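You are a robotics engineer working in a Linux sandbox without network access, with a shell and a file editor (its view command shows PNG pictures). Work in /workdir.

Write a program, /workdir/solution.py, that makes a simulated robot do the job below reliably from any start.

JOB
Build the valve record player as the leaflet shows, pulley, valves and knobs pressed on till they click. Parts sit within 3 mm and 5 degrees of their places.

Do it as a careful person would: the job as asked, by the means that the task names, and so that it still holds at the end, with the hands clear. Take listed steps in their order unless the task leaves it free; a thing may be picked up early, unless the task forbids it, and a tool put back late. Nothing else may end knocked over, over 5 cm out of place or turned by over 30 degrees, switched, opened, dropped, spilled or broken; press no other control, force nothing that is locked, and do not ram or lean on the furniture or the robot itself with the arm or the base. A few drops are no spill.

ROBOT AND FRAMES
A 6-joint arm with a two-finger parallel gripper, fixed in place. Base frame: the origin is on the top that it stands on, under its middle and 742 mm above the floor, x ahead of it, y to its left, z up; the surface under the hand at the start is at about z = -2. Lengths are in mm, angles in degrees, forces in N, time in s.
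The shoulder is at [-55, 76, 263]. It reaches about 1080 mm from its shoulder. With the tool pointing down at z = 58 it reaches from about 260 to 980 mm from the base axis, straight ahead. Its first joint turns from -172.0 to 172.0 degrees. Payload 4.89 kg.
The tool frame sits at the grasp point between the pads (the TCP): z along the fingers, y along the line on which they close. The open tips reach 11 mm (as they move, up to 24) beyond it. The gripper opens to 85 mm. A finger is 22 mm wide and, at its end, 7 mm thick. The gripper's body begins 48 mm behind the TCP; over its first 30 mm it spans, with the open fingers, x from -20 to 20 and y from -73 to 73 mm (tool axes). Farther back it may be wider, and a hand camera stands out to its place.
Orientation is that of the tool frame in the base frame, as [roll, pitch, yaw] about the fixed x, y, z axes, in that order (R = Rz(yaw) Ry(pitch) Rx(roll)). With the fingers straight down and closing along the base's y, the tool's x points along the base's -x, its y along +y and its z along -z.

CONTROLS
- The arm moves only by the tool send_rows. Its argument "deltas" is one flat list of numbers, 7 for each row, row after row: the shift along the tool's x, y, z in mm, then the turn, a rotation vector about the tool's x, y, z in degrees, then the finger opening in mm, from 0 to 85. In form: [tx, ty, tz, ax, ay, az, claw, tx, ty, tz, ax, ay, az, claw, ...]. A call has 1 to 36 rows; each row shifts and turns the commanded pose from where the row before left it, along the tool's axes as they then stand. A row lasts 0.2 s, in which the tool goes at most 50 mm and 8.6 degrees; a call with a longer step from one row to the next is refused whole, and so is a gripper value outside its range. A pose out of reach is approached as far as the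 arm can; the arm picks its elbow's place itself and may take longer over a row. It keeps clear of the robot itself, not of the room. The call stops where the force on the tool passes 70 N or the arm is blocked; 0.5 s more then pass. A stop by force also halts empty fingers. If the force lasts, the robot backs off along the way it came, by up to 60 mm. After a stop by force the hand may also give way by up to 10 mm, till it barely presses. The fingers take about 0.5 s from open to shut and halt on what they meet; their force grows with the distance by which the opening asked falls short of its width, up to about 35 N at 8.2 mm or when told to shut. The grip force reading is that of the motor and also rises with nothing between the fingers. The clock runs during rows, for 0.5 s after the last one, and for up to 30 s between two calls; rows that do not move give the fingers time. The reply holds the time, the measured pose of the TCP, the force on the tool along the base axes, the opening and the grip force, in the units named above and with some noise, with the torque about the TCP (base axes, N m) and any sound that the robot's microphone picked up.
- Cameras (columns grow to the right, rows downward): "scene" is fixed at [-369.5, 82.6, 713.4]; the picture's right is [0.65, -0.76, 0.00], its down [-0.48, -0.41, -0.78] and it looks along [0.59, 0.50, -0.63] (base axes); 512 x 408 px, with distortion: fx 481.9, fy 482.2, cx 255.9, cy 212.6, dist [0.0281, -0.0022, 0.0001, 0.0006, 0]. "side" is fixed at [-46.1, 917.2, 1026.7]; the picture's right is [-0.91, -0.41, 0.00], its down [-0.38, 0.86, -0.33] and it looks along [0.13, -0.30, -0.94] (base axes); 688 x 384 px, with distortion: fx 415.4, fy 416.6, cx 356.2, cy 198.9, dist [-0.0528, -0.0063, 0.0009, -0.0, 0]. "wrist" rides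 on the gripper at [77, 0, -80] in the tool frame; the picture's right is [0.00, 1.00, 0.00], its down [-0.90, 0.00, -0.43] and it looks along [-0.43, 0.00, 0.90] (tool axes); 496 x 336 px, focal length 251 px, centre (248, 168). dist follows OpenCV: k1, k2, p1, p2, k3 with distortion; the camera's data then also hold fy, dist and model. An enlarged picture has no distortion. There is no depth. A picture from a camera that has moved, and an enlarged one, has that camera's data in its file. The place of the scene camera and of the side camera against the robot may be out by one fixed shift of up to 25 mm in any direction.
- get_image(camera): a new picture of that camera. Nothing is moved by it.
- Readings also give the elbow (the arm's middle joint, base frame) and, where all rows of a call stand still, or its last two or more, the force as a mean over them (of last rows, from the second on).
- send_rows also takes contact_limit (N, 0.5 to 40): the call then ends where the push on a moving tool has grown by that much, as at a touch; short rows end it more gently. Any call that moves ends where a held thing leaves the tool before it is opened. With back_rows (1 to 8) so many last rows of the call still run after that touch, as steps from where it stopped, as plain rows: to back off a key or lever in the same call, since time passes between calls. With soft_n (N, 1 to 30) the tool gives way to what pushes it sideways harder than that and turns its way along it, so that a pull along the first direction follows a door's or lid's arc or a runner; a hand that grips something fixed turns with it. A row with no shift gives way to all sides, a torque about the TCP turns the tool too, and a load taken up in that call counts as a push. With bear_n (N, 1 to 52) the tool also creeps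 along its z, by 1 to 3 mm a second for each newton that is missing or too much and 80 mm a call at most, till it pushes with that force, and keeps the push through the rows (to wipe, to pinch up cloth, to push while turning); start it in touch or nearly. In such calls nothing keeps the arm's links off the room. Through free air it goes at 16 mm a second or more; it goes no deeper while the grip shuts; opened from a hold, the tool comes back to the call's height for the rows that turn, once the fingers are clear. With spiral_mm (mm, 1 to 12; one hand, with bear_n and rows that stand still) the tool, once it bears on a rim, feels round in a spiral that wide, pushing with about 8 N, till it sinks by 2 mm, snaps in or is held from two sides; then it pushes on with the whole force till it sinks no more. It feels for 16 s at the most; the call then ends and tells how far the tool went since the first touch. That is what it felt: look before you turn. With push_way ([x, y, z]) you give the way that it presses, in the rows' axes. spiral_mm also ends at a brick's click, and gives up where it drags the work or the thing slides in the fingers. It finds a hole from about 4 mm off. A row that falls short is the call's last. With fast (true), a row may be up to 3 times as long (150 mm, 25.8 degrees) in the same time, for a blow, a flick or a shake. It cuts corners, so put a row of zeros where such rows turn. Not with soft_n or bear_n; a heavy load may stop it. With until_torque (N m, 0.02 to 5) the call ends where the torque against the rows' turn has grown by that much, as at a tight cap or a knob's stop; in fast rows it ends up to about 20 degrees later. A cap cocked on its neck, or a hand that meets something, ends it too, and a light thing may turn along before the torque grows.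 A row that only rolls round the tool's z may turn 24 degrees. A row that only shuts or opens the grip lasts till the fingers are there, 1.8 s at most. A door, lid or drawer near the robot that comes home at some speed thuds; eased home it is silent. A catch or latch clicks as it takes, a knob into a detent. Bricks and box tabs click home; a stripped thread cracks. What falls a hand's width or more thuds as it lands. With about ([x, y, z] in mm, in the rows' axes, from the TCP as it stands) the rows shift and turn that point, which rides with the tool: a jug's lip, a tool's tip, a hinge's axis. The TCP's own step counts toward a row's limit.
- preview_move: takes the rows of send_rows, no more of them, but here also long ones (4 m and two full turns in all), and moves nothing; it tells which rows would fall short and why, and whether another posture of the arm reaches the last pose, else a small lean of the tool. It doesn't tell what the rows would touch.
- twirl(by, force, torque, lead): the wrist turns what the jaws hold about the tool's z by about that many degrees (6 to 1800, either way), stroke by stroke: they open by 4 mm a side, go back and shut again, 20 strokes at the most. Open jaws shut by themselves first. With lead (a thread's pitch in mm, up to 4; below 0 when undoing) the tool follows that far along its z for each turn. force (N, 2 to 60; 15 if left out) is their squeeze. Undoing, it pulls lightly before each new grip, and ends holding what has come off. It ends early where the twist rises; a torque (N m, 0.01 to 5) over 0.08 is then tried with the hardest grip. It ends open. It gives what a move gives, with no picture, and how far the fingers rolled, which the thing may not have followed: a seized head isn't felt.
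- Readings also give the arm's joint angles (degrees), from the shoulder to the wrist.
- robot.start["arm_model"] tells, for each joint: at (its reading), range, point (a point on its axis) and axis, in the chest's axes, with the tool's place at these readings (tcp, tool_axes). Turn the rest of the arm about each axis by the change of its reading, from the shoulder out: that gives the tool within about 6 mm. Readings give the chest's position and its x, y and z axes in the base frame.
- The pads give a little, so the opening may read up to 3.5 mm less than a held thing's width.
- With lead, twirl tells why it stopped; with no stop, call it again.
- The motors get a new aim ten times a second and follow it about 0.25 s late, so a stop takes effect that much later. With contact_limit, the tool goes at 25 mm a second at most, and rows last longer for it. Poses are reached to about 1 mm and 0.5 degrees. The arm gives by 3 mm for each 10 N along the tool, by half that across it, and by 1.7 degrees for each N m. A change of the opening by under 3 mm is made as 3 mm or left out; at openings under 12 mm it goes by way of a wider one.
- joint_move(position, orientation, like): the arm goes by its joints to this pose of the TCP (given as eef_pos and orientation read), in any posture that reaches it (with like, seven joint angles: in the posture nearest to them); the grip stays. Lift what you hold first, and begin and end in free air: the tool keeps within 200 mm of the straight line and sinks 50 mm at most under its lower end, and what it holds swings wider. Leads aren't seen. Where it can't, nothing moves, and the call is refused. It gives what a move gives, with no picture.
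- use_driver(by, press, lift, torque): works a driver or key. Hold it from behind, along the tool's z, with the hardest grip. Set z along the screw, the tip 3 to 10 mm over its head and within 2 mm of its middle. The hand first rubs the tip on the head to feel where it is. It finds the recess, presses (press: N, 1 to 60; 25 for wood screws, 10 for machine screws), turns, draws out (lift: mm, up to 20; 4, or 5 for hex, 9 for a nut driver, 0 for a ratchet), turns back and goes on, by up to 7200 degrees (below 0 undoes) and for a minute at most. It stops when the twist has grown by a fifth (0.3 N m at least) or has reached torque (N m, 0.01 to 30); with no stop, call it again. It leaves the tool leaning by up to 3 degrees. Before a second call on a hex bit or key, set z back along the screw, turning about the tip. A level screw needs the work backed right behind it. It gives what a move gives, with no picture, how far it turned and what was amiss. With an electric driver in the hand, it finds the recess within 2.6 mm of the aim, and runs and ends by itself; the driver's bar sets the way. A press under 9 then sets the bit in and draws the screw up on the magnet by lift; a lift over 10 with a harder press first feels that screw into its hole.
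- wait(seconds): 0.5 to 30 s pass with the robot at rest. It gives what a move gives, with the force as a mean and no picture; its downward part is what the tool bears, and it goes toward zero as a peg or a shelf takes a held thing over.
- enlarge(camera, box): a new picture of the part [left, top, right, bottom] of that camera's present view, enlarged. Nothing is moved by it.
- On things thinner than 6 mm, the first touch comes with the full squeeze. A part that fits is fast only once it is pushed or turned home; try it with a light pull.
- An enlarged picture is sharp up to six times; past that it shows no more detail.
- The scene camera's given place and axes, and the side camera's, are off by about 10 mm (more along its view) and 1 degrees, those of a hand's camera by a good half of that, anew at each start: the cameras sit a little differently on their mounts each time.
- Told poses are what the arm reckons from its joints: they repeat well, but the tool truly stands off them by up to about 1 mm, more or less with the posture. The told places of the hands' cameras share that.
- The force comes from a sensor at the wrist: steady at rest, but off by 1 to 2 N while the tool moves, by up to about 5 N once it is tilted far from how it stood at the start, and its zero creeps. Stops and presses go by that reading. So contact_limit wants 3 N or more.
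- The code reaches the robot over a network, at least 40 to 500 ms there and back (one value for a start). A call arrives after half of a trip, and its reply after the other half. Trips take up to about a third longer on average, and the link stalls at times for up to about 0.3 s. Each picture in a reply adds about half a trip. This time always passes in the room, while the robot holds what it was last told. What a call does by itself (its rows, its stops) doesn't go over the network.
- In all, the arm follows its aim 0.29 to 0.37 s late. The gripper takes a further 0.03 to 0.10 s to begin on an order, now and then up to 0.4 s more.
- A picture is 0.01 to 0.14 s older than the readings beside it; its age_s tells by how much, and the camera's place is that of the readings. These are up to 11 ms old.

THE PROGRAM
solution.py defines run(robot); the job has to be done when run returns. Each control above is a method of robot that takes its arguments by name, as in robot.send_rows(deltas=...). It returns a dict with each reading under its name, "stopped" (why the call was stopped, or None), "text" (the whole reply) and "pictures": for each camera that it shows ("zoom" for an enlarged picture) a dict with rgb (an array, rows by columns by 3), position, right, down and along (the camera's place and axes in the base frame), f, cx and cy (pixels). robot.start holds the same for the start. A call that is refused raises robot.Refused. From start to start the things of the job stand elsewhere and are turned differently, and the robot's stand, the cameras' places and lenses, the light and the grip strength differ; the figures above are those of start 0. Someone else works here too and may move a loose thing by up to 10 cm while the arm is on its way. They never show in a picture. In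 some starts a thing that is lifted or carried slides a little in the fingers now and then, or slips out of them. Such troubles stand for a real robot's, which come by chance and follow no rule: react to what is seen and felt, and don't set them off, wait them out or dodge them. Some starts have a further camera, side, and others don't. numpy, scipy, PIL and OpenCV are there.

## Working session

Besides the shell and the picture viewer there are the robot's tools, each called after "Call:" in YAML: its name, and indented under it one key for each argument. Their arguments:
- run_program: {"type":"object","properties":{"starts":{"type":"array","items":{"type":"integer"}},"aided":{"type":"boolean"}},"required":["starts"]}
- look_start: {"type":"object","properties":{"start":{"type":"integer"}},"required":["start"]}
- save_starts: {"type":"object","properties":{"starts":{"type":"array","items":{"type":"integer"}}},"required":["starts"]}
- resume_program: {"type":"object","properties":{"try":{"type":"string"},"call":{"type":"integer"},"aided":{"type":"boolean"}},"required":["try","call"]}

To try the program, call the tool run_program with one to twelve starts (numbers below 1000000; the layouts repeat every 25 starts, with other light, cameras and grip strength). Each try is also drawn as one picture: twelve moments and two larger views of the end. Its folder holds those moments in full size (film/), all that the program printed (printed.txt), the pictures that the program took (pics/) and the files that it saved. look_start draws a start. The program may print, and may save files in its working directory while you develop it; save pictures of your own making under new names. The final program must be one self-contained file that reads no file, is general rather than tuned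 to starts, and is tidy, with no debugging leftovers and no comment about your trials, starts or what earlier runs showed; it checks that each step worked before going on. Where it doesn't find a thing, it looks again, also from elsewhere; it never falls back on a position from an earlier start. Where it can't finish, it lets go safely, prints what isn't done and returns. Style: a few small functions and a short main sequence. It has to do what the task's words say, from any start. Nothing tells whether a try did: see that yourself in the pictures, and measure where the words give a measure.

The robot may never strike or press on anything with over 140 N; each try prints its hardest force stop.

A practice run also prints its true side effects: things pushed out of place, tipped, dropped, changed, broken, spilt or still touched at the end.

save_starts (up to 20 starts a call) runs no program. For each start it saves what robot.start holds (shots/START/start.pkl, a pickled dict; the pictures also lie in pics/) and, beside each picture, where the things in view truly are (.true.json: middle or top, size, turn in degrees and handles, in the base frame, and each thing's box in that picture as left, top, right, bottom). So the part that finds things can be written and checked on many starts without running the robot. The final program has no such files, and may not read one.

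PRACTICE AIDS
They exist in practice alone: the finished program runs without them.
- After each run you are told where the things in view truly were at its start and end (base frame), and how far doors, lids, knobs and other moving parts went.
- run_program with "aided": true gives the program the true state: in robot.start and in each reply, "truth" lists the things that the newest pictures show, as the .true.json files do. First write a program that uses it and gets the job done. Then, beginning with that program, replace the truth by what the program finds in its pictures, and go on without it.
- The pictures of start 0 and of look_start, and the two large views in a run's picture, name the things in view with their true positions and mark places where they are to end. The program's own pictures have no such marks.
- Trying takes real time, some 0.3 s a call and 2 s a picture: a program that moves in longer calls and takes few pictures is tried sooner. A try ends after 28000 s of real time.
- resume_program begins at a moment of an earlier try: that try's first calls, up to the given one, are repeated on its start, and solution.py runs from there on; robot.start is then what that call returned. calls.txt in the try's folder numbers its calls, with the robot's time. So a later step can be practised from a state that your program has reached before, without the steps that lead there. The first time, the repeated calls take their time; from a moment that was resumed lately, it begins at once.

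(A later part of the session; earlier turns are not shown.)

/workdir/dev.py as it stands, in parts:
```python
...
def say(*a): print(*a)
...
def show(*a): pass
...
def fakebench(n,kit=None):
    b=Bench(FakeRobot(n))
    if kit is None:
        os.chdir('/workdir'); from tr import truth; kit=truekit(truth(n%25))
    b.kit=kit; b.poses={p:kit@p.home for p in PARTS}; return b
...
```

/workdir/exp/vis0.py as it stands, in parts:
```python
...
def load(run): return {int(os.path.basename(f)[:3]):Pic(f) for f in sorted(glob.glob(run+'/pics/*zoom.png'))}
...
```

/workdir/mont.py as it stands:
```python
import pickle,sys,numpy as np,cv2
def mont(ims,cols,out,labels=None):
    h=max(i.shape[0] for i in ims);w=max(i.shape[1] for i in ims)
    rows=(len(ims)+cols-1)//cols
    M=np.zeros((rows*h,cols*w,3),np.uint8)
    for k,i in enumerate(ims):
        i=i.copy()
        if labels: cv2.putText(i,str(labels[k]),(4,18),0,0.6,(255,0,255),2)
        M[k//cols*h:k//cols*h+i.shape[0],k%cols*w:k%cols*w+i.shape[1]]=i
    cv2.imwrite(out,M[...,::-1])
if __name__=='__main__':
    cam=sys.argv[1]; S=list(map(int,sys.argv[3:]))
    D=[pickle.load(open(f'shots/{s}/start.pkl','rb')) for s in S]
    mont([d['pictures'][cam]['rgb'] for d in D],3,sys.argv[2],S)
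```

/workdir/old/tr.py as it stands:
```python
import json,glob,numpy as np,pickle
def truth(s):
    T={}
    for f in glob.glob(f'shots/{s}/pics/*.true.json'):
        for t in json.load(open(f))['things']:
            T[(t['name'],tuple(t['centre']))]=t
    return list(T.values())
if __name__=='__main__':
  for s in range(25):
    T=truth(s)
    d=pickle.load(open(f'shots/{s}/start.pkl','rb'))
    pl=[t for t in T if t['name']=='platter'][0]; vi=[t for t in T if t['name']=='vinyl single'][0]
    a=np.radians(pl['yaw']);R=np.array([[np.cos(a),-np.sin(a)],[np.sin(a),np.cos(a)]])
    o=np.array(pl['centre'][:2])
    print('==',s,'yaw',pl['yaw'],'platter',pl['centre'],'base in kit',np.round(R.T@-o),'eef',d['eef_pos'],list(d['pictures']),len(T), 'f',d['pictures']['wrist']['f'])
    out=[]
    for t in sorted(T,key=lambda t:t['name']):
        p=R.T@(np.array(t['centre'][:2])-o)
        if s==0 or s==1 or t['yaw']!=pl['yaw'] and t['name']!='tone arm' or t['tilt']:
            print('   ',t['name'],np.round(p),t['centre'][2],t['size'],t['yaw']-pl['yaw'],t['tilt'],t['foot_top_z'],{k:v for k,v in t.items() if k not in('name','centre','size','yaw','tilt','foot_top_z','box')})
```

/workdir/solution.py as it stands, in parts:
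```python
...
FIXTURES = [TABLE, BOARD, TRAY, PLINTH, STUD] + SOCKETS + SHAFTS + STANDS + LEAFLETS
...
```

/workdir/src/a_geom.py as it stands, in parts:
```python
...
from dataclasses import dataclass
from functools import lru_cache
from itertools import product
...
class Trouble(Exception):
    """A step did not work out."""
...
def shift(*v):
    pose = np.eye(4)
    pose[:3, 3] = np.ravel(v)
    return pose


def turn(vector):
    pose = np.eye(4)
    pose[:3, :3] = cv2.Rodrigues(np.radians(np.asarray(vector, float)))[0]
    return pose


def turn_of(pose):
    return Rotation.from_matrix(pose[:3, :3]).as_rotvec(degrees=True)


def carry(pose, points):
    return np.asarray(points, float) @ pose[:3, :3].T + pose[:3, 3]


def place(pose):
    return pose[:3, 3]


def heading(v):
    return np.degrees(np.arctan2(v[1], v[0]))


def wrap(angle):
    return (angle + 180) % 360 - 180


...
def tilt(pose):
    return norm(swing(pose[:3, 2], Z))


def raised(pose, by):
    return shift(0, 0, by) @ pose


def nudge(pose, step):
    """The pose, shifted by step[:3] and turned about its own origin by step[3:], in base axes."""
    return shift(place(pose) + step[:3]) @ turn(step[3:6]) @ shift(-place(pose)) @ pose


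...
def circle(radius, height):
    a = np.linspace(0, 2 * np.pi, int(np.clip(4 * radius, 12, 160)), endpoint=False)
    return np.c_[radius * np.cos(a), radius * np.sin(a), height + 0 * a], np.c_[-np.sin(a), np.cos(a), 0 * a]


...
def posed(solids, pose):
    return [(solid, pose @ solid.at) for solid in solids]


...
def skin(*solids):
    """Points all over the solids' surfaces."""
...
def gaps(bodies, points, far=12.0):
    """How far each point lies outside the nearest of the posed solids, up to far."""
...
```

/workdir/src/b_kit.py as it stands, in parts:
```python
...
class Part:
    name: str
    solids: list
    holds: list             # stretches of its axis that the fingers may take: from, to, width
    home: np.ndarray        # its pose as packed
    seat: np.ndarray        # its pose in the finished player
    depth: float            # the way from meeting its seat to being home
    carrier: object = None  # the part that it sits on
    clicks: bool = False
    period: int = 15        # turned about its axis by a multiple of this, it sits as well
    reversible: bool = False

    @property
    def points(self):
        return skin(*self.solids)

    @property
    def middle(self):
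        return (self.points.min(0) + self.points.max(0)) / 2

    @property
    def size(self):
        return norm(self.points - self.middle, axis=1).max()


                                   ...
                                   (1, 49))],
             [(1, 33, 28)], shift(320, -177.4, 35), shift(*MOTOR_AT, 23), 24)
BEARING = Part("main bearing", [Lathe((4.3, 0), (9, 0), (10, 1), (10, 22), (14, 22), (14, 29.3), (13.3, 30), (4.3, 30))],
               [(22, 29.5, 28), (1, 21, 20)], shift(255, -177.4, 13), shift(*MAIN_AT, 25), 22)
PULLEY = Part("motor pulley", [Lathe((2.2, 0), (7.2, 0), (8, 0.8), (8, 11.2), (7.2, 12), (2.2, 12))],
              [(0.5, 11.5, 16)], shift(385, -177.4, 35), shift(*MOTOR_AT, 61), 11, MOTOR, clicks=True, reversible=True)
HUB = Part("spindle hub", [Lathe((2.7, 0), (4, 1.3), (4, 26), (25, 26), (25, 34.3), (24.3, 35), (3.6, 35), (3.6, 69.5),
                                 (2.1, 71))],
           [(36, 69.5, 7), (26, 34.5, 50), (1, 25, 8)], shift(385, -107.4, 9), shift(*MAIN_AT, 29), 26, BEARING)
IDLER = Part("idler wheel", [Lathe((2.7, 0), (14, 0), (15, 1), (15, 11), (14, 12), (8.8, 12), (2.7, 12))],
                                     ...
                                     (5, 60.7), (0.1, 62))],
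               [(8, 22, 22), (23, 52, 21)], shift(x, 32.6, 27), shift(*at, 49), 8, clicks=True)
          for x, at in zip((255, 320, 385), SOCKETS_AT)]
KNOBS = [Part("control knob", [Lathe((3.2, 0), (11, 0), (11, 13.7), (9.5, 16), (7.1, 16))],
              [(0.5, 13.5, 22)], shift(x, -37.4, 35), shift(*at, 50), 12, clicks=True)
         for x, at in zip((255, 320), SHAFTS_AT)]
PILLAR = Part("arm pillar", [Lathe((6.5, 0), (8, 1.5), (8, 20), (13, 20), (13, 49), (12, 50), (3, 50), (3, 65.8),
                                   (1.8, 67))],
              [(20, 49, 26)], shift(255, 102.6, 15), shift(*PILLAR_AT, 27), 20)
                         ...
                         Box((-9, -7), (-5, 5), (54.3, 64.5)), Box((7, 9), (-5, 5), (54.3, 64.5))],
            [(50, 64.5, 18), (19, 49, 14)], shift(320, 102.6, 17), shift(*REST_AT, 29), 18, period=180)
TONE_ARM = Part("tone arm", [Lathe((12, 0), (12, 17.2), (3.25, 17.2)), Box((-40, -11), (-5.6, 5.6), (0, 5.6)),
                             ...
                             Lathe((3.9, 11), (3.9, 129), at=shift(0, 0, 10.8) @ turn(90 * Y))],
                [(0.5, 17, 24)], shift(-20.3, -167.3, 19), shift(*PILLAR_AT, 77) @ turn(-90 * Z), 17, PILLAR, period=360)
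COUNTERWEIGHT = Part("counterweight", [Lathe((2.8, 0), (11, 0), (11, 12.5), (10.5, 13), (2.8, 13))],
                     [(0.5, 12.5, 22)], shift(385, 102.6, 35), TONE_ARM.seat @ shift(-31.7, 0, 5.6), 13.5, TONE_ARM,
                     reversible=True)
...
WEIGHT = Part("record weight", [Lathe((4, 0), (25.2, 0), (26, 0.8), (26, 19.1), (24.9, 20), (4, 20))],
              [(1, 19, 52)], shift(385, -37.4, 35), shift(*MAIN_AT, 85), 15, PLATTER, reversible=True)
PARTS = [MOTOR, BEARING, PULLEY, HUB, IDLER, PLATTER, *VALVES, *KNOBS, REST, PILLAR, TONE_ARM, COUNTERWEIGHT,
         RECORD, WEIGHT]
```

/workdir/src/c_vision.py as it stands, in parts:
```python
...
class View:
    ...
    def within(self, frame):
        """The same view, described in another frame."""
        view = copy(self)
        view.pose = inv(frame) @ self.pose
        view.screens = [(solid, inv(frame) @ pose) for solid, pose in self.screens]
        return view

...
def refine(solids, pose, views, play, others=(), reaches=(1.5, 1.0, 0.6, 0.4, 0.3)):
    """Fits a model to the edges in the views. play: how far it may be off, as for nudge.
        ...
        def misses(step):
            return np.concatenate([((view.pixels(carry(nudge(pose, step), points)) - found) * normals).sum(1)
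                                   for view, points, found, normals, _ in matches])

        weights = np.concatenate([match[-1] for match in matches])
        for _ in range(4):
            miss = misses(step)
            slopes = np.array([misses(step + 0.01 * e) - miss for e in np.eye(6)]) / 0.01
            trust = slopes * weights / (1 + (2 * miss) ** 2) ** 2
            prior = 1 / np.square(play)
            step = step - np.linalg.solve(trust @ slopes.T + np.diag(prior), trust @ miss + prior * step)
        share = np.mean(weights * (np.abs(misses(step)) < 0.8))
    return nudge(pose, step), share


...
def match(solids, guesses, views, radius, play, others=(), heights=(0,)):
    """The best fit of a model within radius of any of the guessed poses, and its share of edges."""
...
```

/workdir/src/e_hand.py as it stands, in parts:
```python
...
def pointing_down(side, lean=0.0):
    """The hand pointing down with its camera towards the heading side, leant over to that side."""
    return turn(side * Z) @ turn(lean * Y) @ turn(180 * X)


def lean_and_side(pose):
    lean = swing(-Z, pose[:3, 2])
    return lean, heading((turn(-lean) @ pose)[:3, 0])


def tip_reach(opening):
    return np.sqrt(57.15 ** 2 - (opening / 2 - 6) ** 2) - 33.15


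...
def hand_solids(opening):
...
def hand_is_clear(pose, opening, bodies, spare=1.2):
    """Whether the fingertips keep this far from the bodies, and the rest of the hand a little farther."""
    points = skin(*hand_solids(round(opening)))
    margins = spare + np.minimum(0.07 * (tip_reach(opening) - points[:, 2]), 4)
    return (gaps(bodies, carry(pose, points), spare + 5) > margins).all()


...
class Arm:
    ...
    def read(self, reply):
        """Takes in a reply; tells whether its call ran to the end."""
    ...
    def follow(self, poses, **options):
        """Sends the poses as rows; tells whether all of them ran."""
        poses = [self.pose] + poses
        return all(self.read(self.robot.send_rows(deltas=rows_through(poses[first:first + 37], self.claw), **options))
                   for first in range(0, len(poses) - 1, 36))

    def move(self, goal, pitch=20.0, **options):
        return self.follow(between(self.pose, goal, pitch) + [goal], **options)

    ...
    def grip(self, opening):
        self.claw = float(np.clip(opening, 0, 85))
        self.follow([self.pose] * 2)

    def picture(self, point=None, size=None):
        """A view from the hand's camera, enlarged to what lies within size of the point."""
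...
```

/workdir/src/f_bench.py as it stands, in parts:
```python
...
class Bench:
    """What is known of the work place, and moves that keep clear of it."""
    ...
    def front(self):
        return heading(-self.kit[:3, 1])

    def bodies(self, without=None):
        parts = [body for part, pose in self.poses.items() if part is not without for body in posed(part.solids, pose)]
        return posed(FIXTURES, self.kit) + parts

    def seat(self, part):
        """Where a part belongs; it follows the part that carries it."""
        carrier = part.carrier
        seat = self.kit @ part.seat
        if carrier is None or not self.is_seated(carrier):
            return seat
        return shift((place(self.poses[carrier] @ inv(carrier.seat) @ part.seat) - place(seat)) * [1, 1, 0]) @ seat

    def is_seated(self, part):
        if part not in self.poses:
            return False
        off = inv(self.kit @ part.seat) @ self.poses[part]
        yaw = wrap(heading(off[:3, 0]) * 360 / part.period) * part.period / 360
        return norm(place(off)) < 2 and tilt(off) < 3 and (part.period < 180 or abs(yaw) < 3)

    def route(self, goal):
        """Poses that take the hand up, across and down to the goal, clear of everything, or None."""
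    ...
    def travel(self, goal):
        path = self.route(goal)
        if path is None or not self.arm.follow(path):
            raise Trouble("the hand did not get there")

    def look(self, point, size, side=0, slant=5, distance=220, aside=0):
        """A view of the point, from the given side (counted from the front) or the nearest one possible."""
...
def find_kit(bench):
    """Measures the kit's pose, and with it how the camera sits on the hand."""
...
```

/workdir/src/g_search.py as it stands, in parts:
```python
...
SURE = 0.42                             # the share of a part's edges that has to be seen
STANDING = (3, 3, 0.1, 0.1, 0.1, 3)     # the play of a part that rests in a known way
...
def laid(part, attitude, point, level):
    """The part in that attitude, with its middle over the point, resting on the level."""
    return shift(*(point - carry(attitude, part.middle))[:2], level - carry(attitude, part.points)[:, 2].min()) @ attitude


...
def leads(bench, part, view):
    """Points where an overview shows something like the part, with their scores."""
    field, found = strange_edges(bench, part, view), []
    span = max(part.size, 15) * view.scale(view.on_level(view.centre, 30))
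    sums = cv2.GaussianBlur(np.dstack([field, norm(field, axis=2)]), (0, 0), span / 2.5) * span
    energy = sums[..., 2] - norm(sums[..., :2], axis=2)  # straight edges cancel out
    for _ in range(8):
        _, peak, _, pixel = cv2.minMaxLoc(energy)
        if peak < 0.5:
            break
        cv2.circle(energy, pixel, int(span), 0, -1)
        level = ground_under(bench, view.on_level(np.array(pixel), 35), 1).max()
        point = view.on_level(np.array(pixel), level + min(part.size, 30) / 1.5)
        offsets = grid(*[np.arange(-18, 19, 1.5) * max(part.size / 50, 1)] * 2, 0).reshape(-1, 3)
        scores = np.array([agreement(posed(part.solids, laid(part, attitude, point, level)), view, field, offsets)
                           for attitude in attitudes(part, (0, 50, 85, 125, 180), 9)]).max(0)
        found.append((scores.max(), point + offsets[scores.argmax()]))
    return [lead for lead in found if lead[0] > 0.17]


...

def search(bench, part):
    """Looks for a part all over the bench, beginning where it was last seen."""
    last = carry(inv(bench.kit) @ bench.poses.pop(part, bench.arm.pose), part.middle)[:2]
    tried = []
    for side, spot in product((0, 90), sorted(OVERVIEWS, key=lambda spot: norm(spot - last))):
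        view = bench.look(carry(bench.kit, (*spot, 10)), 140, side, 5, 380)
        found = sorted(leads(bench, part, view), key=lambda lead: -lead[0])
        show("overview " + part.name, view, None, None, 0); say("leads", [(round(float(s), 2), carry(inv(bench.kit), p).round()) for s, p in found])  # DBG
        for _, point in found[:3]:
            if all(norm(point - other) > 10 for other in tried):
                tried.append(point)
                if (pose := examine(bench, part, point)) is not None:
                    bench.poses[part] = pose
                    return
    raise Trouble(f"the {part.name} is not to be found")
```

View /workdir/v/a.png

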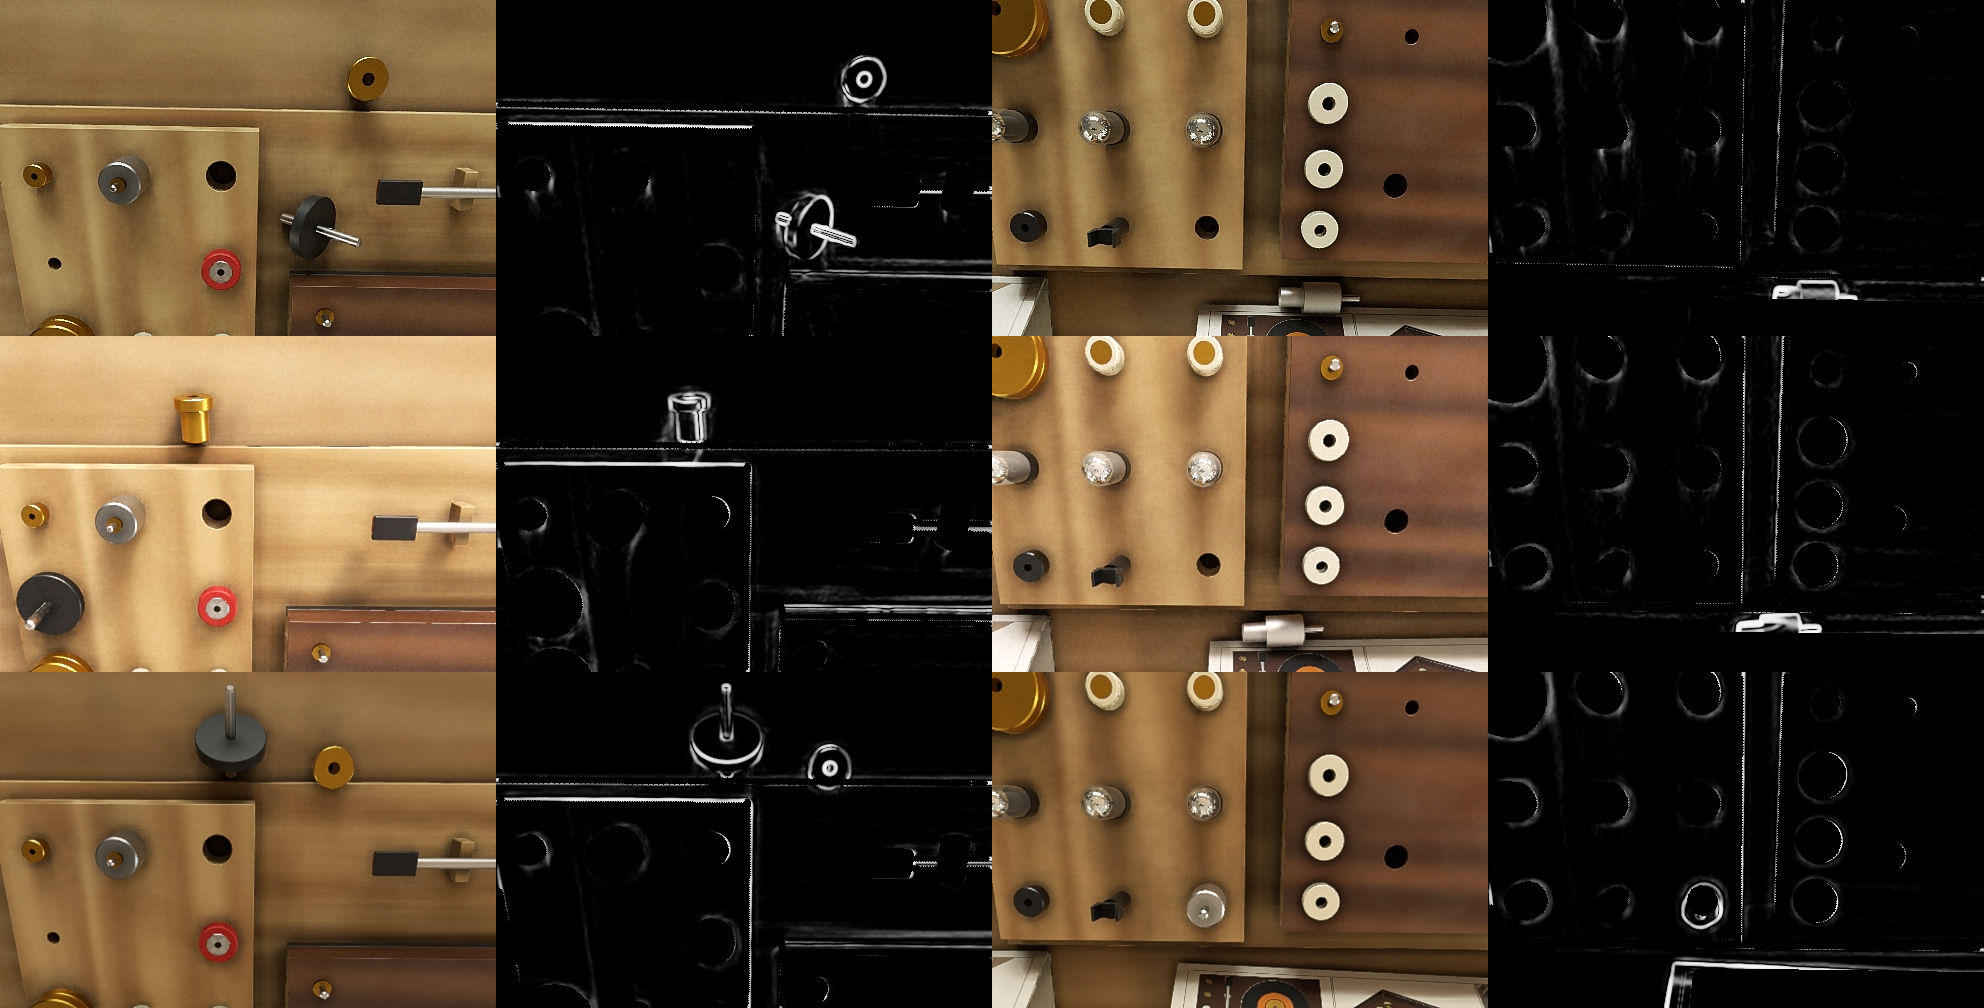

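```bash
cd /workdir && python3 - <<'EOF'
p='src/g_search.py'; s=open(p).read()
s=s.replace("cv2.circle(energy, pixel, int(span), 0, -1)","cv2.circle(energy, pixel, int(1.4 * span), 0, -1)").replace("lead[0] > 0.17","lead[0] > 0.13")
s+='''

def confirm(bench, part, view, radius=5):
    """Corrects a part's pose from a view; tells whether the part is about where it was thought to be."""
    pose, share = match(part.solids, [bench.poses[part]], [view], radius, STANDING, bench.bodies(without=part))
    show(part.name, view, part.solids, pose, share); say("   off", carry(inv(bench.kit), place(pose)), place(inv(bench.kit) @ pose) - place(inv(bench.kit) @ bench.poses[part]))  # DBG
    if share > SURE:
        bench.poses[part] = pose
    return share > SURE


def take_stock(bench):
    """Sees which parts are where they were packed, and finds the others."""
    bench.poses = {part: bench.kit @ part.home for part in PARTS}
    missing = []
    for spot in (320, -142, 45), (320, -2, 45), (320, 102, 45):
        view = bench.look(carry(bench.kit, spot), 70, 0, 12, 300)
        near = [part for part in PARTS if (np.abs(place(part.home) - spot) < (70, 40, 99)).all()]
        missing += [part for part in near if not confirm(bench, part, view)]
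    for part in missing:
        del bench.poses[part]
    for part in sorted(missing, key=lambda part: -part.size):
        search(bench, part, bench.kit @ part.home)
'''
s=s.replace('''def search(bench, part):
    """Looks for a part all over the bench, beginning where it was last seen."""
    last = carry(inv(bench.kit) @ bench.poses.pop(part, bench.arm.pose), part.middle)[:2]
    tried = []
''','''def search(bench, part, last_pose):
    """Looks for a part all over the bench, beginning where it was last seen."""
    last, tried = carry(inv(bench.kit) @ last_pose, part.middle)[:2], []
''')
open(p,'w').write(s)
p='src/c_vision.py'; s=open(p).read()
s=s.replace("trust = slopes * weights / (1 + (2 * miss) ** 2) ** 2","trust = slopes * weights / (1 + (2 * miss) ** 2) ** 2 * 30 / len(miss)")
open(p,'w').write(s)
EOF
cat > src/h_plan.py <<'EOF'


# ---------------------------------------------------------------- choosing a grip

SPREAD, RELEASE = 14, 7  # how much wider than a part the fingers open to take it and to leave it


@dataclass
class Plan:
    grasp: np.ndarray   # the tool's pose in the part's frame
    width: float
    target: np.ndarray  # where the part is to go
    depth: float        # the way that it slides into that place
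    short: float        # the last bit of that way, which it has to slide by itself


@lru_cache(None)
def grasps(part):
    """Ways to hold a part, but for turns about its axis: cost, tool pose and width."""
    found = []
    for (low, high, width), pitch, beyond in product(part.holds, range(-170, 181, 10), (0, 5)):
        stretch = np.outer(np.arange(low, high, 0.5), Z)
        for height in {*(low + np.arange(-3, 6, 2)), *(high - np.arange(-3, 6, 2)), *np.arange(low + 9, high - 6, 5)}:
            tips = shift(0, 0, height) @ pointing_down(0, pitch) @ shift(0, 0, beyond)
            x, _, z = carry(inv(tips), stretch).T
            touch = 0.5 * ((np.abs(x) < 10) & (z < 0) & (z > -18)).sum()
            if touch >= 5 and (not beyond or 20 < abs(pitch) < 160):
                found.append((60 / touch - z.min() / 50, tips @ shift(0, 0, -tip_reach(width)), width))
    length = 2 * part.middle[2]
    for aside in (0, -4, 4) if part.size < 35 else ():
        endwise = shift(part.middle) @ turn(90 * X) @ pointing_down(0) @ shift(aside, 0, 3 - tip_reach(length))
        found.append((20 + abs(aside), endwise, length))
    return found


def awkwardness(bench, pose):
    """The cost of a hand's pose: none with the hand upright and its camera to the front."""
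    lean = np.degrees(np.arccos(np.clip(-pose[2, 2], -1, 1)))
    return np.inf if lean > 61 else (lean / 14) ** 2 + lean / 10 + abs(wrap(heading(pose[:3, 0]) - bench.front - 5)) / 60


def rolls(step):
    return [turn(angle * Z) for angle in range(0, 360, step)]


def choose(bench, part, targets, depth):
    """The least awkward plan that takes a part from where it lies to one of the targets, or None."""
    pose, others, known = bench.poses[part], bench.bodies(without=part), {}
    shorts = [short for short in (0, 3, 6, 9) if short <= depth / 2 and not (short and part.clicks)]
    ways = {REST: rolls(180) @ turn(90 * Z), TONE_ARM: rolls(180)}.get(part, rolls(15))

    def works(tool, opening):
        exact, rough = (opening, *tool.round(1).flat), (*tool[:3, :3].round(1).flat, *(place(tool) // 50))
        if exact not in known and known.get(rough, True):
            known[exact] = all(hand_is_clear(raised(tool, height), opening, others) for height in (0, 12, 30))
            if known[exact] and rough not in known:
                known[rough] = bench.route(tool) is not None
        return known.get(exact) and known[rough]

    options = [(cost + awkwardness(bench, pose @ way @ grasp), way @ grasp, width)
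               for cost, grasp, width in grasps(part) for way in ways]
    options = [(cost + min(awkwardness(bench, target @ grasp) for target in targets), grasp, width)
               for cost, grasp, width in options if cost < np.inf]
    for cost, grasp, width in sorted(options, key=lambda option: option[0]):
        fits = (hand_is_clear(raised(pose @ grasp, height), opening, posed(part.solids, pose), 0)
                for height, opening in ((0, width + 6), (10, width + SPREAD), (25, width + SPREAD)))
        if cost < np.inf and works(pose @ grasp, min(width + SPREAD, 85)) and all(fits):
            easiest = sorted(targets, key=lambda target: awkwardness(bench, target @ grasp))
            for short, target in product(shorts, easiest):
                if awkwardness(bench, target @ grasp) < np.inf and works(raised(target @ grasp, short), width + RELEASE):
                    say("plan", part.name, "cost", cost, "w", width, "tip", carry(grasp, tip_reach(width) * Z), "short", short, *[(round(float(norm(lean_and_side(p)[0]))), round(float(wrap(lean_and_side(p)[1] - bench.front)))) for p in (pose @ grasp, target @ grasp)], len(known))  # DBG
                    return Plan(grasp, width, target, depth, short)
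    return None


def plan_move(bench, part):
    """A plan to seat the part; failing that, one to lay it out in the open for a better grip."""
    if plan := choose(bench, part, [bench.seat(part) @ roll for roll in rolls(part.period)], part.depth):
        return plan
    lying = min(range(45, 100), key=lambda lean: -carry(turn(lean * X), part.points - part.middle)[:, 2].min())
    spots = carry(bench.kit, [(x, -305, GROUND[0].high[2]) for x in (60, -40, 160)])
    spot = max(spots, key=lambda spot: gaps(bench.bodies(without=part)[len(FIXTURES):], spot[None], 120.0)[0])
    for lean in 0, lying:
        targets = [laid(part, turn((bench.front + yaw) * Z) @ turn(lean * X) @ roll, spot, spot[2])
                   for yaw in ((0, 180) if lean else (90,)) for roll in rolls(part.period)]
        if plan := choose(bench, part, targets, 0):
            return plan
    raise Trouble(f"the {part.name} lies where the hand cannot take it")
EOF
cat > src/i_steps.py <<'EOF'


# ---------------------------------------------------------------- taking and placing

def close_up(bench, part, pose):
    return bench.arm.picture(carry(pose, part.middle), part.size + 6)


def take(bench, part, plan):
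    """Grips the part, after a last look at it from just above."""
    arm, tips = bench.arm, tip_reach(plan.width) * Z
    goal = bench.poses[part] @ plan.grasp
    height = carry(bench.poses[part], part.points)[:, 2].max() - carry(goal, tips)[2] + 8
    arm.grip(plan.width + SPREAD)
    bench.travel(raised(goal, height + 15))
    if not confirm(bench, part, close_up(bench, part, bench.poses[part])):
        raise Trouble(f"the {part.name} has been moved")
    goal = bench.poses[part] @ plan.grasp
    arm.move(raised(goal, height))
    arm.move(goal, 5, contact_limit=12)
    if norm(place(goal) - place(arm.pose)) > 2:
        raise Trouble(f"something keeps the fingers from the {part.name}")
    arm.aim(goal, tips)
    arm.grip(plan.width - 9)
    if not -3 < arm.opening - plan.width < 1.5:
        raise Trouble(f"the fingers missed the {part.name}")
    bench.load = part, inv(arm.pose) @ bench.poses.pop(part)
    see_load(bench)  # DBG


def see_load(bench):
    """Measures how the held part sits in the fingers; it may have slid."""
    part, pose = bench.load
    tool = bench.arm.pose
    view = close_up(bench, part, tool @ pose).within(tool)
    found, share = refine(part.solids, pose, [view], (0.4, 0.3, 0.1, 0.2, 0.5, 2))
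    free, fshare = refine(part.solids, pose, [view], (3, 0.3, 3, 0.2, 5, 2))  # DBG
    say("   in hand", place(found) - place(pose), turn_of(found @ inv(pose)), share, "free", place(free) - place(pose), turn_of(free @ inv(pose)), fshare)  # DBG
    if share < SURE or norm(carry(found, part.middle) - carry(pose, part.middle)) > 0.6:
        guesses = [nudge(pose, np.r_[-slide * tool[2, :3], lean * Y]) for slide in (0, 3, 6, 10) for lean in (0, -8, 8)]
        found, share = match(part.solids, guesses, [view], 4, (1, 0.5, 4, 0.3, 6, 2))
        say("   SLID", place(found) - place(pose), turn_of(found @ inv(pose)), share)  # DBG
    show("held " + part.name, view.within(inv(tool)), part.solids, tool @ found, share)  # DBG
    if share < SURE:
        raise Trouble(f"the {part.name} has slipped")
    bench.load = part, found


def bear(arm, force, rows=8, **options):
    arm.follow([arm.pose] * rows, bear_n=force, push_way=(-arm.pose[2, :3]).tolist(), **options)


def put(bench, plan):
    """Brings the held part over its place, feels it in and lets go."""
    arm, part = bench.arm, bench.load[0]
    bench.travel(raised(plan.target @ inv(bench.load[1]), plan.depth + 15))
    see_load(bench)
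    goal = plan.target @ inv(bench.load[1])
    arm.aim(raised(goal, plan.depth + 2), place(bench.load[1]))
    clicks = arm.clicks
    arm.move(raised(arm.pose, plan.short - 1 - (arm.pose - goal)[2, 3]), 2, contact_limit=10)
    say("   left", (arm.pose - goal)[:3, 3])  # DBG
    if (arm.pose - goal)[2, 3] > max(plan.depth - 3, 2):
        bear(arm, 12, spiral_mm=3)
    if part.clicks and plan.depth:
        for force in 20, 35, 50:
            if arm.clicks == clicks:
                bear(arm, force)
        if arm.clicks > clicks:
            bench.clicked.add(part)
    say("   left", (arm.pose - goal)[:3, 3])  # DBG
    arm.grip(plan.width + RELEASE)
    bench.poses[part], bench.load = plan.target, None
    arm.move(raised(arm.pose, 30))
    if not confirm(bench, part, close_up(bench, part, plan.target)):
        say("NOT CONFIRMED")
EOF
cat > exp/e4.py <<'EOF'
def run(robot):
    bench = Bench(robot)
    find_kit(bench)
    take_stock(bench)
    for part in PARTS:
        if part is RECORD: continue
        try:
            for _ in range(2):
                plan = plan_move(bench, part)
                take(bench, part, plan)
                put(bench, plan)
                if plan.depth: break
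            print(part.name, bench.is_seated(part), part in bench.clicked, end='; ')
        except Trouble as t:
            print(part.name, t); say('TROUBLE',t)
            bench.arm.grip(bench.arm.opening+10); bench.load=None; bench.arm.move(raised(bench.arm.pose,60))
EOF
cat > t.py <<'EOF'
from dev import *
for n in (0,15,20):
    b=fakebench(n); print('== start',n)
    for part in PARTS:
        if part is not RECORD:
            t=time.time()
            try: p=plan_move(b,part)
            except Trouble as e: print(e)
            if time.time()-t>2: print(round(time.time()-t,1))
        b.poses[part]=b.kit@part.seat
EOF
python3 t.py
```

```text
Traceback (most recent call last):
  File "/workdir/t.py", line 3, in <module>
    b=fakebench(n); print('== start',n)
  File "/workdir/dev.py", line 42, in fakebench
    os.chdir('/workdir'); from tr import truth; kit=truekit(truth(n%25))
                          ^^^^^^^^^^^^^^^^^^^^
ModuleNotFoundError: No module named 'tr'
```

```bash
cd /workdir && mv old/tr.py . && time python3 t.py | sed 's/np.float64//g'
```

```text
== start 0
plan drive motor cost 5.2166668374214025 w 28 tip [ 0.  0. 20.] short 6 (0, 0) (0, 30) 582
3.0
plan main bearing cost 10.286666837421402 w 28 tip [ 0.  0. 23.] short 0 (0, 0) (0, 0) 434
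2.6
plan motor pulley cost 6.672456311105614 w 16 tip [0.  0.  1.5] short 0 (0, 0) (0, 30) 21
plan spindle hub cost 3.975238265992832 w 7 tip [ 0.  0. 50.] short 0 (0, 0) (0, 0) 5
3.7
plan idler wheel cost 6.672456311105614 w 30 tip [0.  0.  1.5] short 0 (0, 0) (0, 45) 23
plan platter cost 10.286666837421402 w 38 tip [ 0.   0.  13.6] short 0 (0, 0) (0, 0) 50
plan radio valve cost 3.985238265992832 w 21 tip [ 0.  0. 32.] short 0 (0, 0) (0, 0) 4
2.2
plan radio valve cost 3.985238265992832 w 21 tip [ 0.  0. 32.] short 0 (0, 0) (0, 0) 4
2.3
plan radio valve cost 3.985238265992832 w 21 tip [ 0.  0. 32.] short 0 (0, 0) (0, 0) 4
2.4
plan control knob cost 5.614058141769229 w 22 tip [0.  0.  1.5] short 0 (0, 0) (0, 0) 14
plan control knob cost 5.614058141769229 w 22 tip [0.  0.  1.5] short 0 (0, 0) (0, 0) 14
plan arm rest cost 4.604597871904161 w 18 tip [ 0.  0. 49.] short 0 (0, 0) (0, 0) 10
plan arm pillar cost 3.985238265992832 w 26 tip [ 0.  0. 29.] short 0 (0, 0) (0, -45) 10
plan tone arm cost 5.476363807118372 w 24 tip [ 0.   0.  -0.5] short 0 (0, 90) (0, 0) 4
plan counterweight cost 6.090952551707117 w 22 tip [0.  0.  1.5] short 0 (0, 0) (0, 0) 16
plan record weight cost 4.066078602127286 w 52 tip [0. 0. 0.] short 0 (0, 0) (0, 0) 4
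== start 15
plan drive motor cost 5.216666837421404 w 28 tip [ 0.  0. 20.] short 6 (0, 0) (0, 30) 582
2.9
plan main bearing cost 10.286666837421402 w 28 tip [ 0.  0. 23.] short 0 (0, 0) (0, 0) 434
2.5
plan motor pulley cost 11.668129326217157 w 16 tip [ 0.  -0.   3.5] short 0 (10, 30) (10, 30) 239
3.6
plan spindle hub cost 6.8946351094099665 w 7 tip [ 0.  0. 50.] short 0 (10, 0) (10, 0) 187
5.6
plan idler wheel cost 6.672456311105615 w 30 tip [0.  0.  1.5] short 0 (0, 0) (0, 45) 23
plan platter cost 10.286666837421402 w 38 tip [ 0.   0.  13.6] short 0 (0, 0) (0, 0) 50
plan radio valve cost 3.985238265992833 w 21 tip [ 0.  0. 32.] short 0 (0, 0) (0, 0) 4
2.3
plan radio valve cost 3.985238265992833 w 21 tip [ 0.  0. 32.] short 0 (0, 0) (0, 0) 4
2.3
plan radio valve cost 3.985238265992833 w 21 tip [ 0.  0. 32.] short 0 (0, 0) (0, 0) 4
2.4
plan control knob cost 5.614058141769231 w 22 tip [0.  0.  1.5] short 0 (0, 0) (0, 0) 14
plan control knob cost 5.614058141769231 w 22 tip [0.  0.  1.5] short 0 (0, 0) (0, 0) 14
plan arm rest cost 4.604597871904163 w 18 tip [ 0.  0. 49.] short 0 (0, 0) (0, 0) 10
plan arm pillar cost 3.985238265992833 w 26 tip [ 0.  0. 29.] short 0 (0, 0) (0, -45) 10
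plan tone arm cost 5.476363807118372 w 24 tip [ 0.   0.  -0.5] short 0 (0, 90) (0, 0) 4
plan counterweight cost 6.090952551707119 w 22 tip [0.  0.  1.5] short 0 (0, 0) (0, 0) 16
plan record weight cost 4.066078602127287 w 52 tip [0. 0. 0.] short 0 (0, 0) (0, 0) 4
== start 20
plan drive motor cost 5.216666666666668 w 28 tip [ 0.  0. 20.] short 6 (0, 0) (0, 30) 582
2.9
plan main bearing cost 10.286666666666667 w 28 tip [ 0.  0. 23.] short 0 (0, 0) (0, 0) 434
2.6
plan motor pulley cost 6.672456140350879 w 16 tip [0.  0.  1.5] short 0 (0, 0) (0, 30) 21
plan spindle hub cost 3.975238095238096 w 7 tip [ 0.  0. 50.] short 0 (0, 0) (0, 0) 5
3.5
plan idler wheel cost 6.672456140350879 w 30 tip [0.  0.  1.5] short 0 (0, 0) (0, 45) 23
plan platter cost 10.286666666666667 w 38 tip [ 0.   0.  13.6] short 0 (0, 0) (0, 0) 50
plan radio valve cost 3.9852380952380964 w 21 tip [ 0.  0. 32.] short 0 (0, 0) (0, 0) 4
2.3
plan radio valve cost 3.9852380952380964 w 21 tip [ 0.  0. 32.] short 0 (0, 0) (0, 0) 4
2.3
plan radio valve cost 3.9852380952380964 w 21 tip [ 0.  0. 32.] short 0 (0, 0) (0, 0) 4
2.4
plan control knob cost 5.614057971014494 w 22 tip [0.  0.  1.5] short 0 (0, 0) (0, 0) 14
plan control knob cost 5.614057971014494 w 22 tip [0.  0.  1.5] short 0 (0, 0) (0, 0) 14
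plan arm rest cost 4.604597701149427 w 18 tip [ 0.  0. 49.] short 0 (0, 0) (0, 0) 10
plan arm pillar cost 3.9852380952380964 w 26 tip [ 0.  0. 29.] short 0 (0, 0) (0, -45) 10
plan tone arm cost 5.476363636363636 w 24 tip [ 0.   0.  -0.5] short 0 (0, 90) (0, 0) 4
plan counterweight cost 6.090952380952382 w 22 tip [0.  0.  1.5] short 0 (0, 0) (0, 0) 16
plan record weight cost 4.06607843137255 w 52 tip [0. 0. 0.] short 0 (0, 0) (0, 0) 4
real	1m22.950s
user	1m22.617s
sys	0m0.079s
```

```bash
cd /workdir && python3 - <<'EOF'
p='src/h_plan.py'; s=open(p).read()
a=s.index("def choose"); b=s.index("def plan_move")
s=s[:a]+'''def room_test(bench, part):
    """A test of whether the hand can come down to a pose and work its fingers there."""
    others, known = bench.bodies(without=part), {}

    def has_room(tool, width, extra):
        exact, rough = (width, *tool.round(1).flat), (*tool[:3, :3].round(1).flat, *(place(tool) // 50))
        if exact not in known and known.get(rough, True):
            known[exact] = all(hand_is_clear(raised(tool, height), min(width + more, 85), others)
                               for height, more in ((0, 0), (0, extra), (12, extra), (30, extra)))
            if known[exact] and rough not in known:
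                known[rough] = bench.route(tool) is not None
        return known.get(exact) and known[rough]

    return has_room


def choose(bench, part, targets, depth):
    """The least awkward plan that takes a part from where it lies to one of the targets, or None."""
    pose, has_room = bench.poses[part], room_test(bench, part)
    shorts = [short for short in (0, 3, 6, 9) if short <= depth / 2 and not (short and part.clicks)]
    ways = {REST: rolls(180) @ turn(90 * Z), TONE_ARM: rolls(180)}.get(part, rolls(15))
    options = [(cost + awkwardness(bench, pose @ way @ grasp), way @ grasp, width)
               for cost, grasp, width in grasps(part) for way in ways]
    options = [(cost + np.array([awkwardness(bench, target @ grasp) for target in targets]), grasp, width)
               for cost, grasp, width in options if cost < np.inf]
    best, least = None, np.inf
    for costs, grasp, width in sorted(options, key=lambda option: option[0].min()):
        fits = (hand_is_clear(raised(pose @ grasp, height), min(width + more, 85), posed(part.solids, pose), 0)
                for height, more in ((0, 6), (10, SPREAD), (25, SPREAD)))
        if costs.min() < least and has_room(pose @ grasp, width, SPREAD) and all(fits):
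            for short, k in product(shorts, costs.argsort()):
                if costs[k] + short < least and has_room(raised(targets[k] @ grasp, short), width, RELEASE):
                    best, least = Plan(grasp, width, targets[k], depth, short), costs[k] + short - 0.3
    if best: say("plan", part.name, "cost %.1f" % least, "w", best.width, "tip", carry(best.grasp, tip_reach(best.width) * Z), "short", best.short, *[(round(float(norm(lean_and_side(p)[0]))), round(float(wrap(lean_and_side(p)[1] - bench.front)))) for p in (pose @ best.grasp, best.target @ best.grasp)], "depth", depth, "tilt", round(tilt(best.target)))  # DBG
    return best


'''+s[b:]
s=s.replace("""    for (low, high, width), pitch, beyond in product(part.holds, range(-170, 181, 10), (0, 5)):""","""    for (rank, (low, high, width)), pitch, beyond in product(enumerate(part.holds), range(-170, 181, 10), (0, 5)):""")
s=s.replace("found.append((60 / touch - z.min() / 50,","found.append((2 * rank + 60 / touch - z.min() / 50,")
open(p,'w').write(s)
EOF
cat > t.py <<'EOF'
from dev import *
from tr import truth
b=fakebench(0)
for part in PARTS:
    if part is not RECORD:
        t=time.time()
        try: p=plan_move(b,part)
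        except Trouble as e: print(e)
        if time.time()-t>4: print(round(time.time()-t,1))
    b.poses[part]=b.kit@part.seat
for n,part,xy,lev,lean,yaw in ((9,BEARING,(270,-241),-2,80,0),(21,HUB,(180,-137),7,50,-105),(16,HUB,(243,-254),-2,50,0),(21,PILLAR,(164,163),-2,90,-90),(21,PILLAR,(60,-305),-2,90,-90),(20,PILLAR,(218,140),7,0,0),(9,BEARING,(270,-241),-2,80,180),(9,BEARING,(270,-241),-2,80,90),(9,BEARING,(270,-241),-2,180,0)):
    b=fakebench(n)
    for p in PARTS[:PARTS.index(part)]: b.poses[p]=b.kit@p.seat
    b.poses[part]=b.kit@laid(part,turn(yaw*Z)@turn(lean*X),np.array([*xy,0.]),lev)
    t=time.time()
    try: p=plan_move(b,part)
    except Trouble as e: print(e)
    print('  ',n,round(time.time()-t,1))
EOF
time python3 t.py
```

```text
plan drive motor cost 11.3 w 28 tip [ 0.  0. 20.] short 6 (0, 0) (0, 30) depth 24 tilt 0
8.0
the main bearing lies where the hand cannot take it
35.2
plan motor pulley cost 6.7 w 16 tip [0.  0.  1.5] short 0 (0, 0) (0, 30) depth 11 tilt 0
plan spindle hub cost 3.7 w 7 tip [ 0.  0. 50.] short 0 (0, 0) (0, 0) depth 26 tilt 0
plan idler wheel cost 7.0 w 30 tip [0.  0.  1.5] short 0 (0, 0) (0, 45) depth 12 tilt 0
plan platter cost 10.0 w 38 tip [ 0.   0.  13.6] short 0 (0, 0) (0, 0) depth 36 tilt 0
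plan radio valve cost 5.7 w 21 tip [ 0.  0. 32.] short 0 (0, 0) (0, 0) depth 8 tilt 0
plan radio valve cost 5.7 w 21 tip [ 0.  0. 32.] short 0 (0, 0) (0, 0) depth 8 tilt 0
plan radio valve cost 5.7 w 21 tip [ 0.  0. 32.] short 0 (0, 0) (0, 0) depth 8 tilt 0
plan control knob cost 5.3 w 22 tip [0.  0.  1.5] short 0 (0, 0) (0, 0) depth 12 tilt 0
plan control knob cost 5.3 w 22 tip [0.  0.  1.5] short 0 (0, 0) (0, 0) depth 12 tilt 0
plan arm rest cost 4.3 w 18 tip [ 0.  0. 49.] short 0 (0, 0) (0, 0) depth 18 tilt 0
plan arm pillar cost 4.4 w 26 tip [ 0.  0. 29.] short 0 (0, 0) (0, -45) depth 20 tilt 0
plan tone arm cost 5.5 w 24 tip [0.  0.  1.5] short 0 (0, 90) (0, 0) depth 17 tilt 0
plan counterweight cost 5.8 w 22 tip [0.  0.  1.5] short 0 (0, 0) (0, 0) depth 13.5 tilt 0
plan record weight cost 3.8 w 52 tip [0. 0. 2.] short 0 (0, 0) (0, 0) depth 15 tilt 0
plan main bearing cost 38.3 w 28 tip [-0.   -3.21 24.67] short 6 (40, 0) (40, 0) depth 22 tilt 0
   9 7.0
plan spindle hub cost 15.9 w 7 tip [ 0.   -2.5  45.67] short 0 (20, 75) (30, 0) depth 26 tilt 0
   21 2.7
plan spindle hub cost 14.8 w 7 tip [-0.   -2.5  45.67] short 0 (20, 0) (30, 0) depth 26 tilt 0
   16 2.7
the arm pillar lies where the hand cannot take it
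   21 12.9
plan arm pillar cost 34.7 w 26 tip [ 0.   -3.21 30.17] short 0 (50, 90) (40, -30) depth 20 tilt 0
   21 1.2
plan arm pillar cost 5.0 w 26 tip [ 0.  0. 34.] short 0 (0, 0) (0, -45) depth 20 tilt 0
   20 1.7
plan main bearing cost 39.8 w 28 tip [ 0.  0. 21.] short 0 (20, -180) (60, 45) depth 0 tilt 0
   9 14.1
plan main bearing cost 10.5 w 20 tip [ 1.27 -4.76  9.13] short 0 (15, 93) (1, 90) depth 0 tilt 79
   9 12.0
plan main bearing cost 44.1 w 20 tip [ 0.  0. 16.] short 0 (50, 0) (51, 90) depth 0 tilt 79
   9 5.5
real	2m5.460s
user	2m5.244s
sys	0m0.128s
```

```bash
cd /workdir && python3 - <<'EOF'
p='src/h_plan.py'; s=open(p).read()
s=s.replace("for height in {*(low + np.arange(-3, 6, 2)), *(high - np.arange(-3, 6, 2)), *np.arange(low + 9, high - 6, 5)}:","for height in np.arange(low - 2.5, high + 4, 2):")
s=s.replace("stretch = np.outer(np.arange(low, high, 0.5), Z)","stretch = np.outer(np.arange(low + 0.25, high, 0.5), Z)")
s=s.replace("""found.append((2 * rank + 60 / touch - z.min() / 50, tips""","""cost = 3 * rank + 60 / touch + norm(carry(tips, -9 * Z) - part.middle) / 30
                found.append((cost, tips""")
open(p,'w').write(s)
p='src/b_kit.py'; s=open(p).read()
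for a,b in (("(1, 33, 28)","(0, 33, 28)"),("(1, 21, 20)","(0, 22, 20)"),("(0.5, 11.5,","(0, 11.5,"),("(36, 69.5, 7)","(35, 69.5, 7)"),("(1, 25, 8)","(0, 26, 8)"),("(0.5, 13.5","(0, 13.5"),("(0.5, 17,","(0, 17,"),("(0.5, 12.5","(0, 12.5"),("(1, 19, 52)","(0, 19, 52)"),("(23, 52, 21)","(22, 52, 21)"),("(19, 49, 14)","(18, 50, 14)")): s=s.replace(a,b)
s=s.replace("    @property\n","    @cached_property\n").replace("return (self.points.min(0) + self.points.max(0)) / 2","return (self.points.min(0) + self.points.max(0)).round() / 2")
open(p,'w').write(s)
p='src/a_geom.py'; s=open(p).read()
s=s.replace("import lru_cache","import cached_property, lru_cache").replace("int(np.clip(4 * radius, 12, 160))","12 * int(np.clip(radius / 3 + 0.5, 1, 14))")
open(p,'w').write(s)
EOF
cat > t.py <<'EOF'
from dev import *
b=fakebench(21); part=PILLAR
for p in PARTS[:PARTS.index(part)]: b.poses[p]=b.kit@p.seat
b.poses[part]=pose=b.kit@laid(part,turn(-90*Z)@turn(90*X),np.array([164,163,0.]),-2)
print(part.size,part.middle)
for c,g,w in grasps(part)[-3:]:
  for way in rolls(15):
    T=pose@way@g
    if awkwardness(b,T)<12:
        P=skin(*hand_solids(81)); G=gaps(b.bodies(part),carry(T,P)); G2=gaps(posed(part.solids,pose),carry(T,P))
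        print(w,np.round(lean_and_side(inv(b.kit)@T)[0]),G.min().round(1),P[G.argmin()],G2.min().round(1),b.route(T) is not None)
EOF
time python3 t.py
```

```text
34.12477106150311 [ 0.   0.  33.5]
67.0 [30. -0.  0.] -8.5 [ -57.      7.71 -101.  ] 7.0 True
67.0 [15. -0.  0.] -8.4 [-41.57   7.71 -83.  ] 7.0 True
67.0 [0. 0. 0.] -17.9 [ 98.    -6.86 -88.  ] 7.0 True
67.0 [-15.  -0.   0.] -52.2 [ 98. -16. -88.] 7.0 False
67.0 [-30.  -0.   0.] -73.2 [  92.86  -16.   -115.43] 7.0 False
67.0 [30. -0.  0.] -8.4 [-57.     7.71 -95.  ] 7.0 True
67.0 [15. -0.  0.] -8.4 [-37.71   7.71 -83.  ] 7.0 True
67.0 [0. 0. 0.] -14.4 [ 98. -16. -88.] 7.0 True
67.0 [-15.  -0.   0.] -48.4 [ 98. -16. -88.] 7.0 True
67.0 [-30.  -0.   0.] -72.8 [  92.86   -6.86 -120.  ] 7.0 False
67.0 [30. -0.  0.] -8.5 [ -57.      7.71 -107.  ] 7.0 True
67.0 [15. -0.  0.] -8.4 [-45.43   7.71 -83.  ] 7.0 True
67.0 [0. 0. 0.] -21.3 [ 98.    -2.29 -88.  ] 7.0 True
67.0 [-15.  -0.   0.] -56.1 [ 98.    -2.29 -88.  ] 7.0 False
67.0 [-30.  -0.   0.] -74.3 [ 87.71 -11.43 -88.  ] 7.0 False
real	0m2.520s
user	0m2.561s
sys	0m0.081s
```

```bash
cd /workdir && python3 - <<'EOF'
p='src/h_plan.py'; s=open(p).read()
s=s.replace("for aside in (0, -4, 4) if part.size < 35 else ():","for aside, way in product((0, -4, 4), (90, -90)) if part.size < 35 else ():").replace("turn(90 * X) @ pointing_down(0)","turn(way * X) @ pointing_down(0)")
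open(p,'w').write(s)
EOF
cat src/[a-y]_*.py exp/e4.py > solution.py && python3 -c "import solution"
```

```text
(no output)
```

Call:
run_program:
  starts: [0]

```text
start 0: the program crashed; ended at 44 s after 30 calls; force stops 0; side effects: none; picture: runs/008_start0/film.png
truly, at the start (base frame, mm): main bearing middle [-8.0, 359.0, 13.0], turned 18.0 degrees; spindle hub middle [139.0, 284.0, 45.0], turned -94.0 degrees; drive motor middle [74.0, 354.0, 60.0], turned -94.0 degrees; vinyl single middle [345.0, 902.0, 48.0], turned -94.0 degrees; idler wheel middle [148.0, 414.0, 41.0], turned -94.0 degrees; arm pillar middle [358.0, 400.0, 49.0], turned -94.0 degrees; platter middle [158.0, 914.0, 34.0], turned -94.0 degrees; record weight middle [209.0, 279.0, 45.0], turned -94.0 degrees; tone arm middle [103.0, 632.0, 29.0], turned -4.0 degrees; arm rest middle [353.0, 335.0, 50.0], turned -94.0 degrees; counterweight middle [349.0, 270.0, 42.0], turned -94.0 degrees; motor pulley middle [70.0, 289.0, 41.0], turned -94.0 degrees; radio valve middle [288.0, 404.0, 58.0], turned -94.0 degrees; radio valve middle [283.0, 339.0, 58.0], turned -94.0 degrees; radio valve middle [279.0, 275.0, 58.0], turned -94.0 degrees; control knob middle [218.0, 409.0, 43.0], turned -94.0 degrees
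truly, at the end (base frame, mm): main bearing middle [-8.0, 359.0, 13.0], turned 18.0 degrees; spindle hub middle [139.0, 284.0, 45.0], turned -94.0 degrees; drive motor middle [74.0, 354.0, 60.0], turned -94.0 degrees; vinyl single middle [345.0, 902.0, 48.0], turned -94.0 degrees; idler wheel middle [148.0, 414.0, 41.0], turned -94.0 degrees; arm pillar middle [358.0, 400.0, 49.0], turned -94.0 degrees; platter middle [158.0, 914.0, 34.0], turned -94.0 degrees; record weight middle [209.0, 279.0, 45.0], turned -94.0 degrees; tone arm middle [103.0, 632.0, 29.0], turned -4.0 degrees; counterweight middle [349.0, 270.0, 42.0], turned -94.0 degrees; motor pulley middle [70.0, 289.0, 41.0], turned -94.0 degrees; radio valve middle [288.0, 404.0, 58.0], turned -94.0 degrees; radio valve middle [283.0, 339.0, 58.0], turned -94.0 degrees; radio valve middle [279.0, 275.0, 58.0], turned -94.0 degrees; control knob middle [218.0, 409.0, 43.0], turned -94.0 degrees; control knob middle [214.0, 344.0, 43.0], turned -94.0 degrees
Traceback (most recent call last):
  File "solution.py", line 1044, in run
    find_kit(bench)
    ~~~~~~~~^^^^^^^
  File "solution.py", line 744, in find_kit
    raise Trouble("the plinth is not to be made out")
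<run_path>.Trouble: the plinth is not to be made out
```

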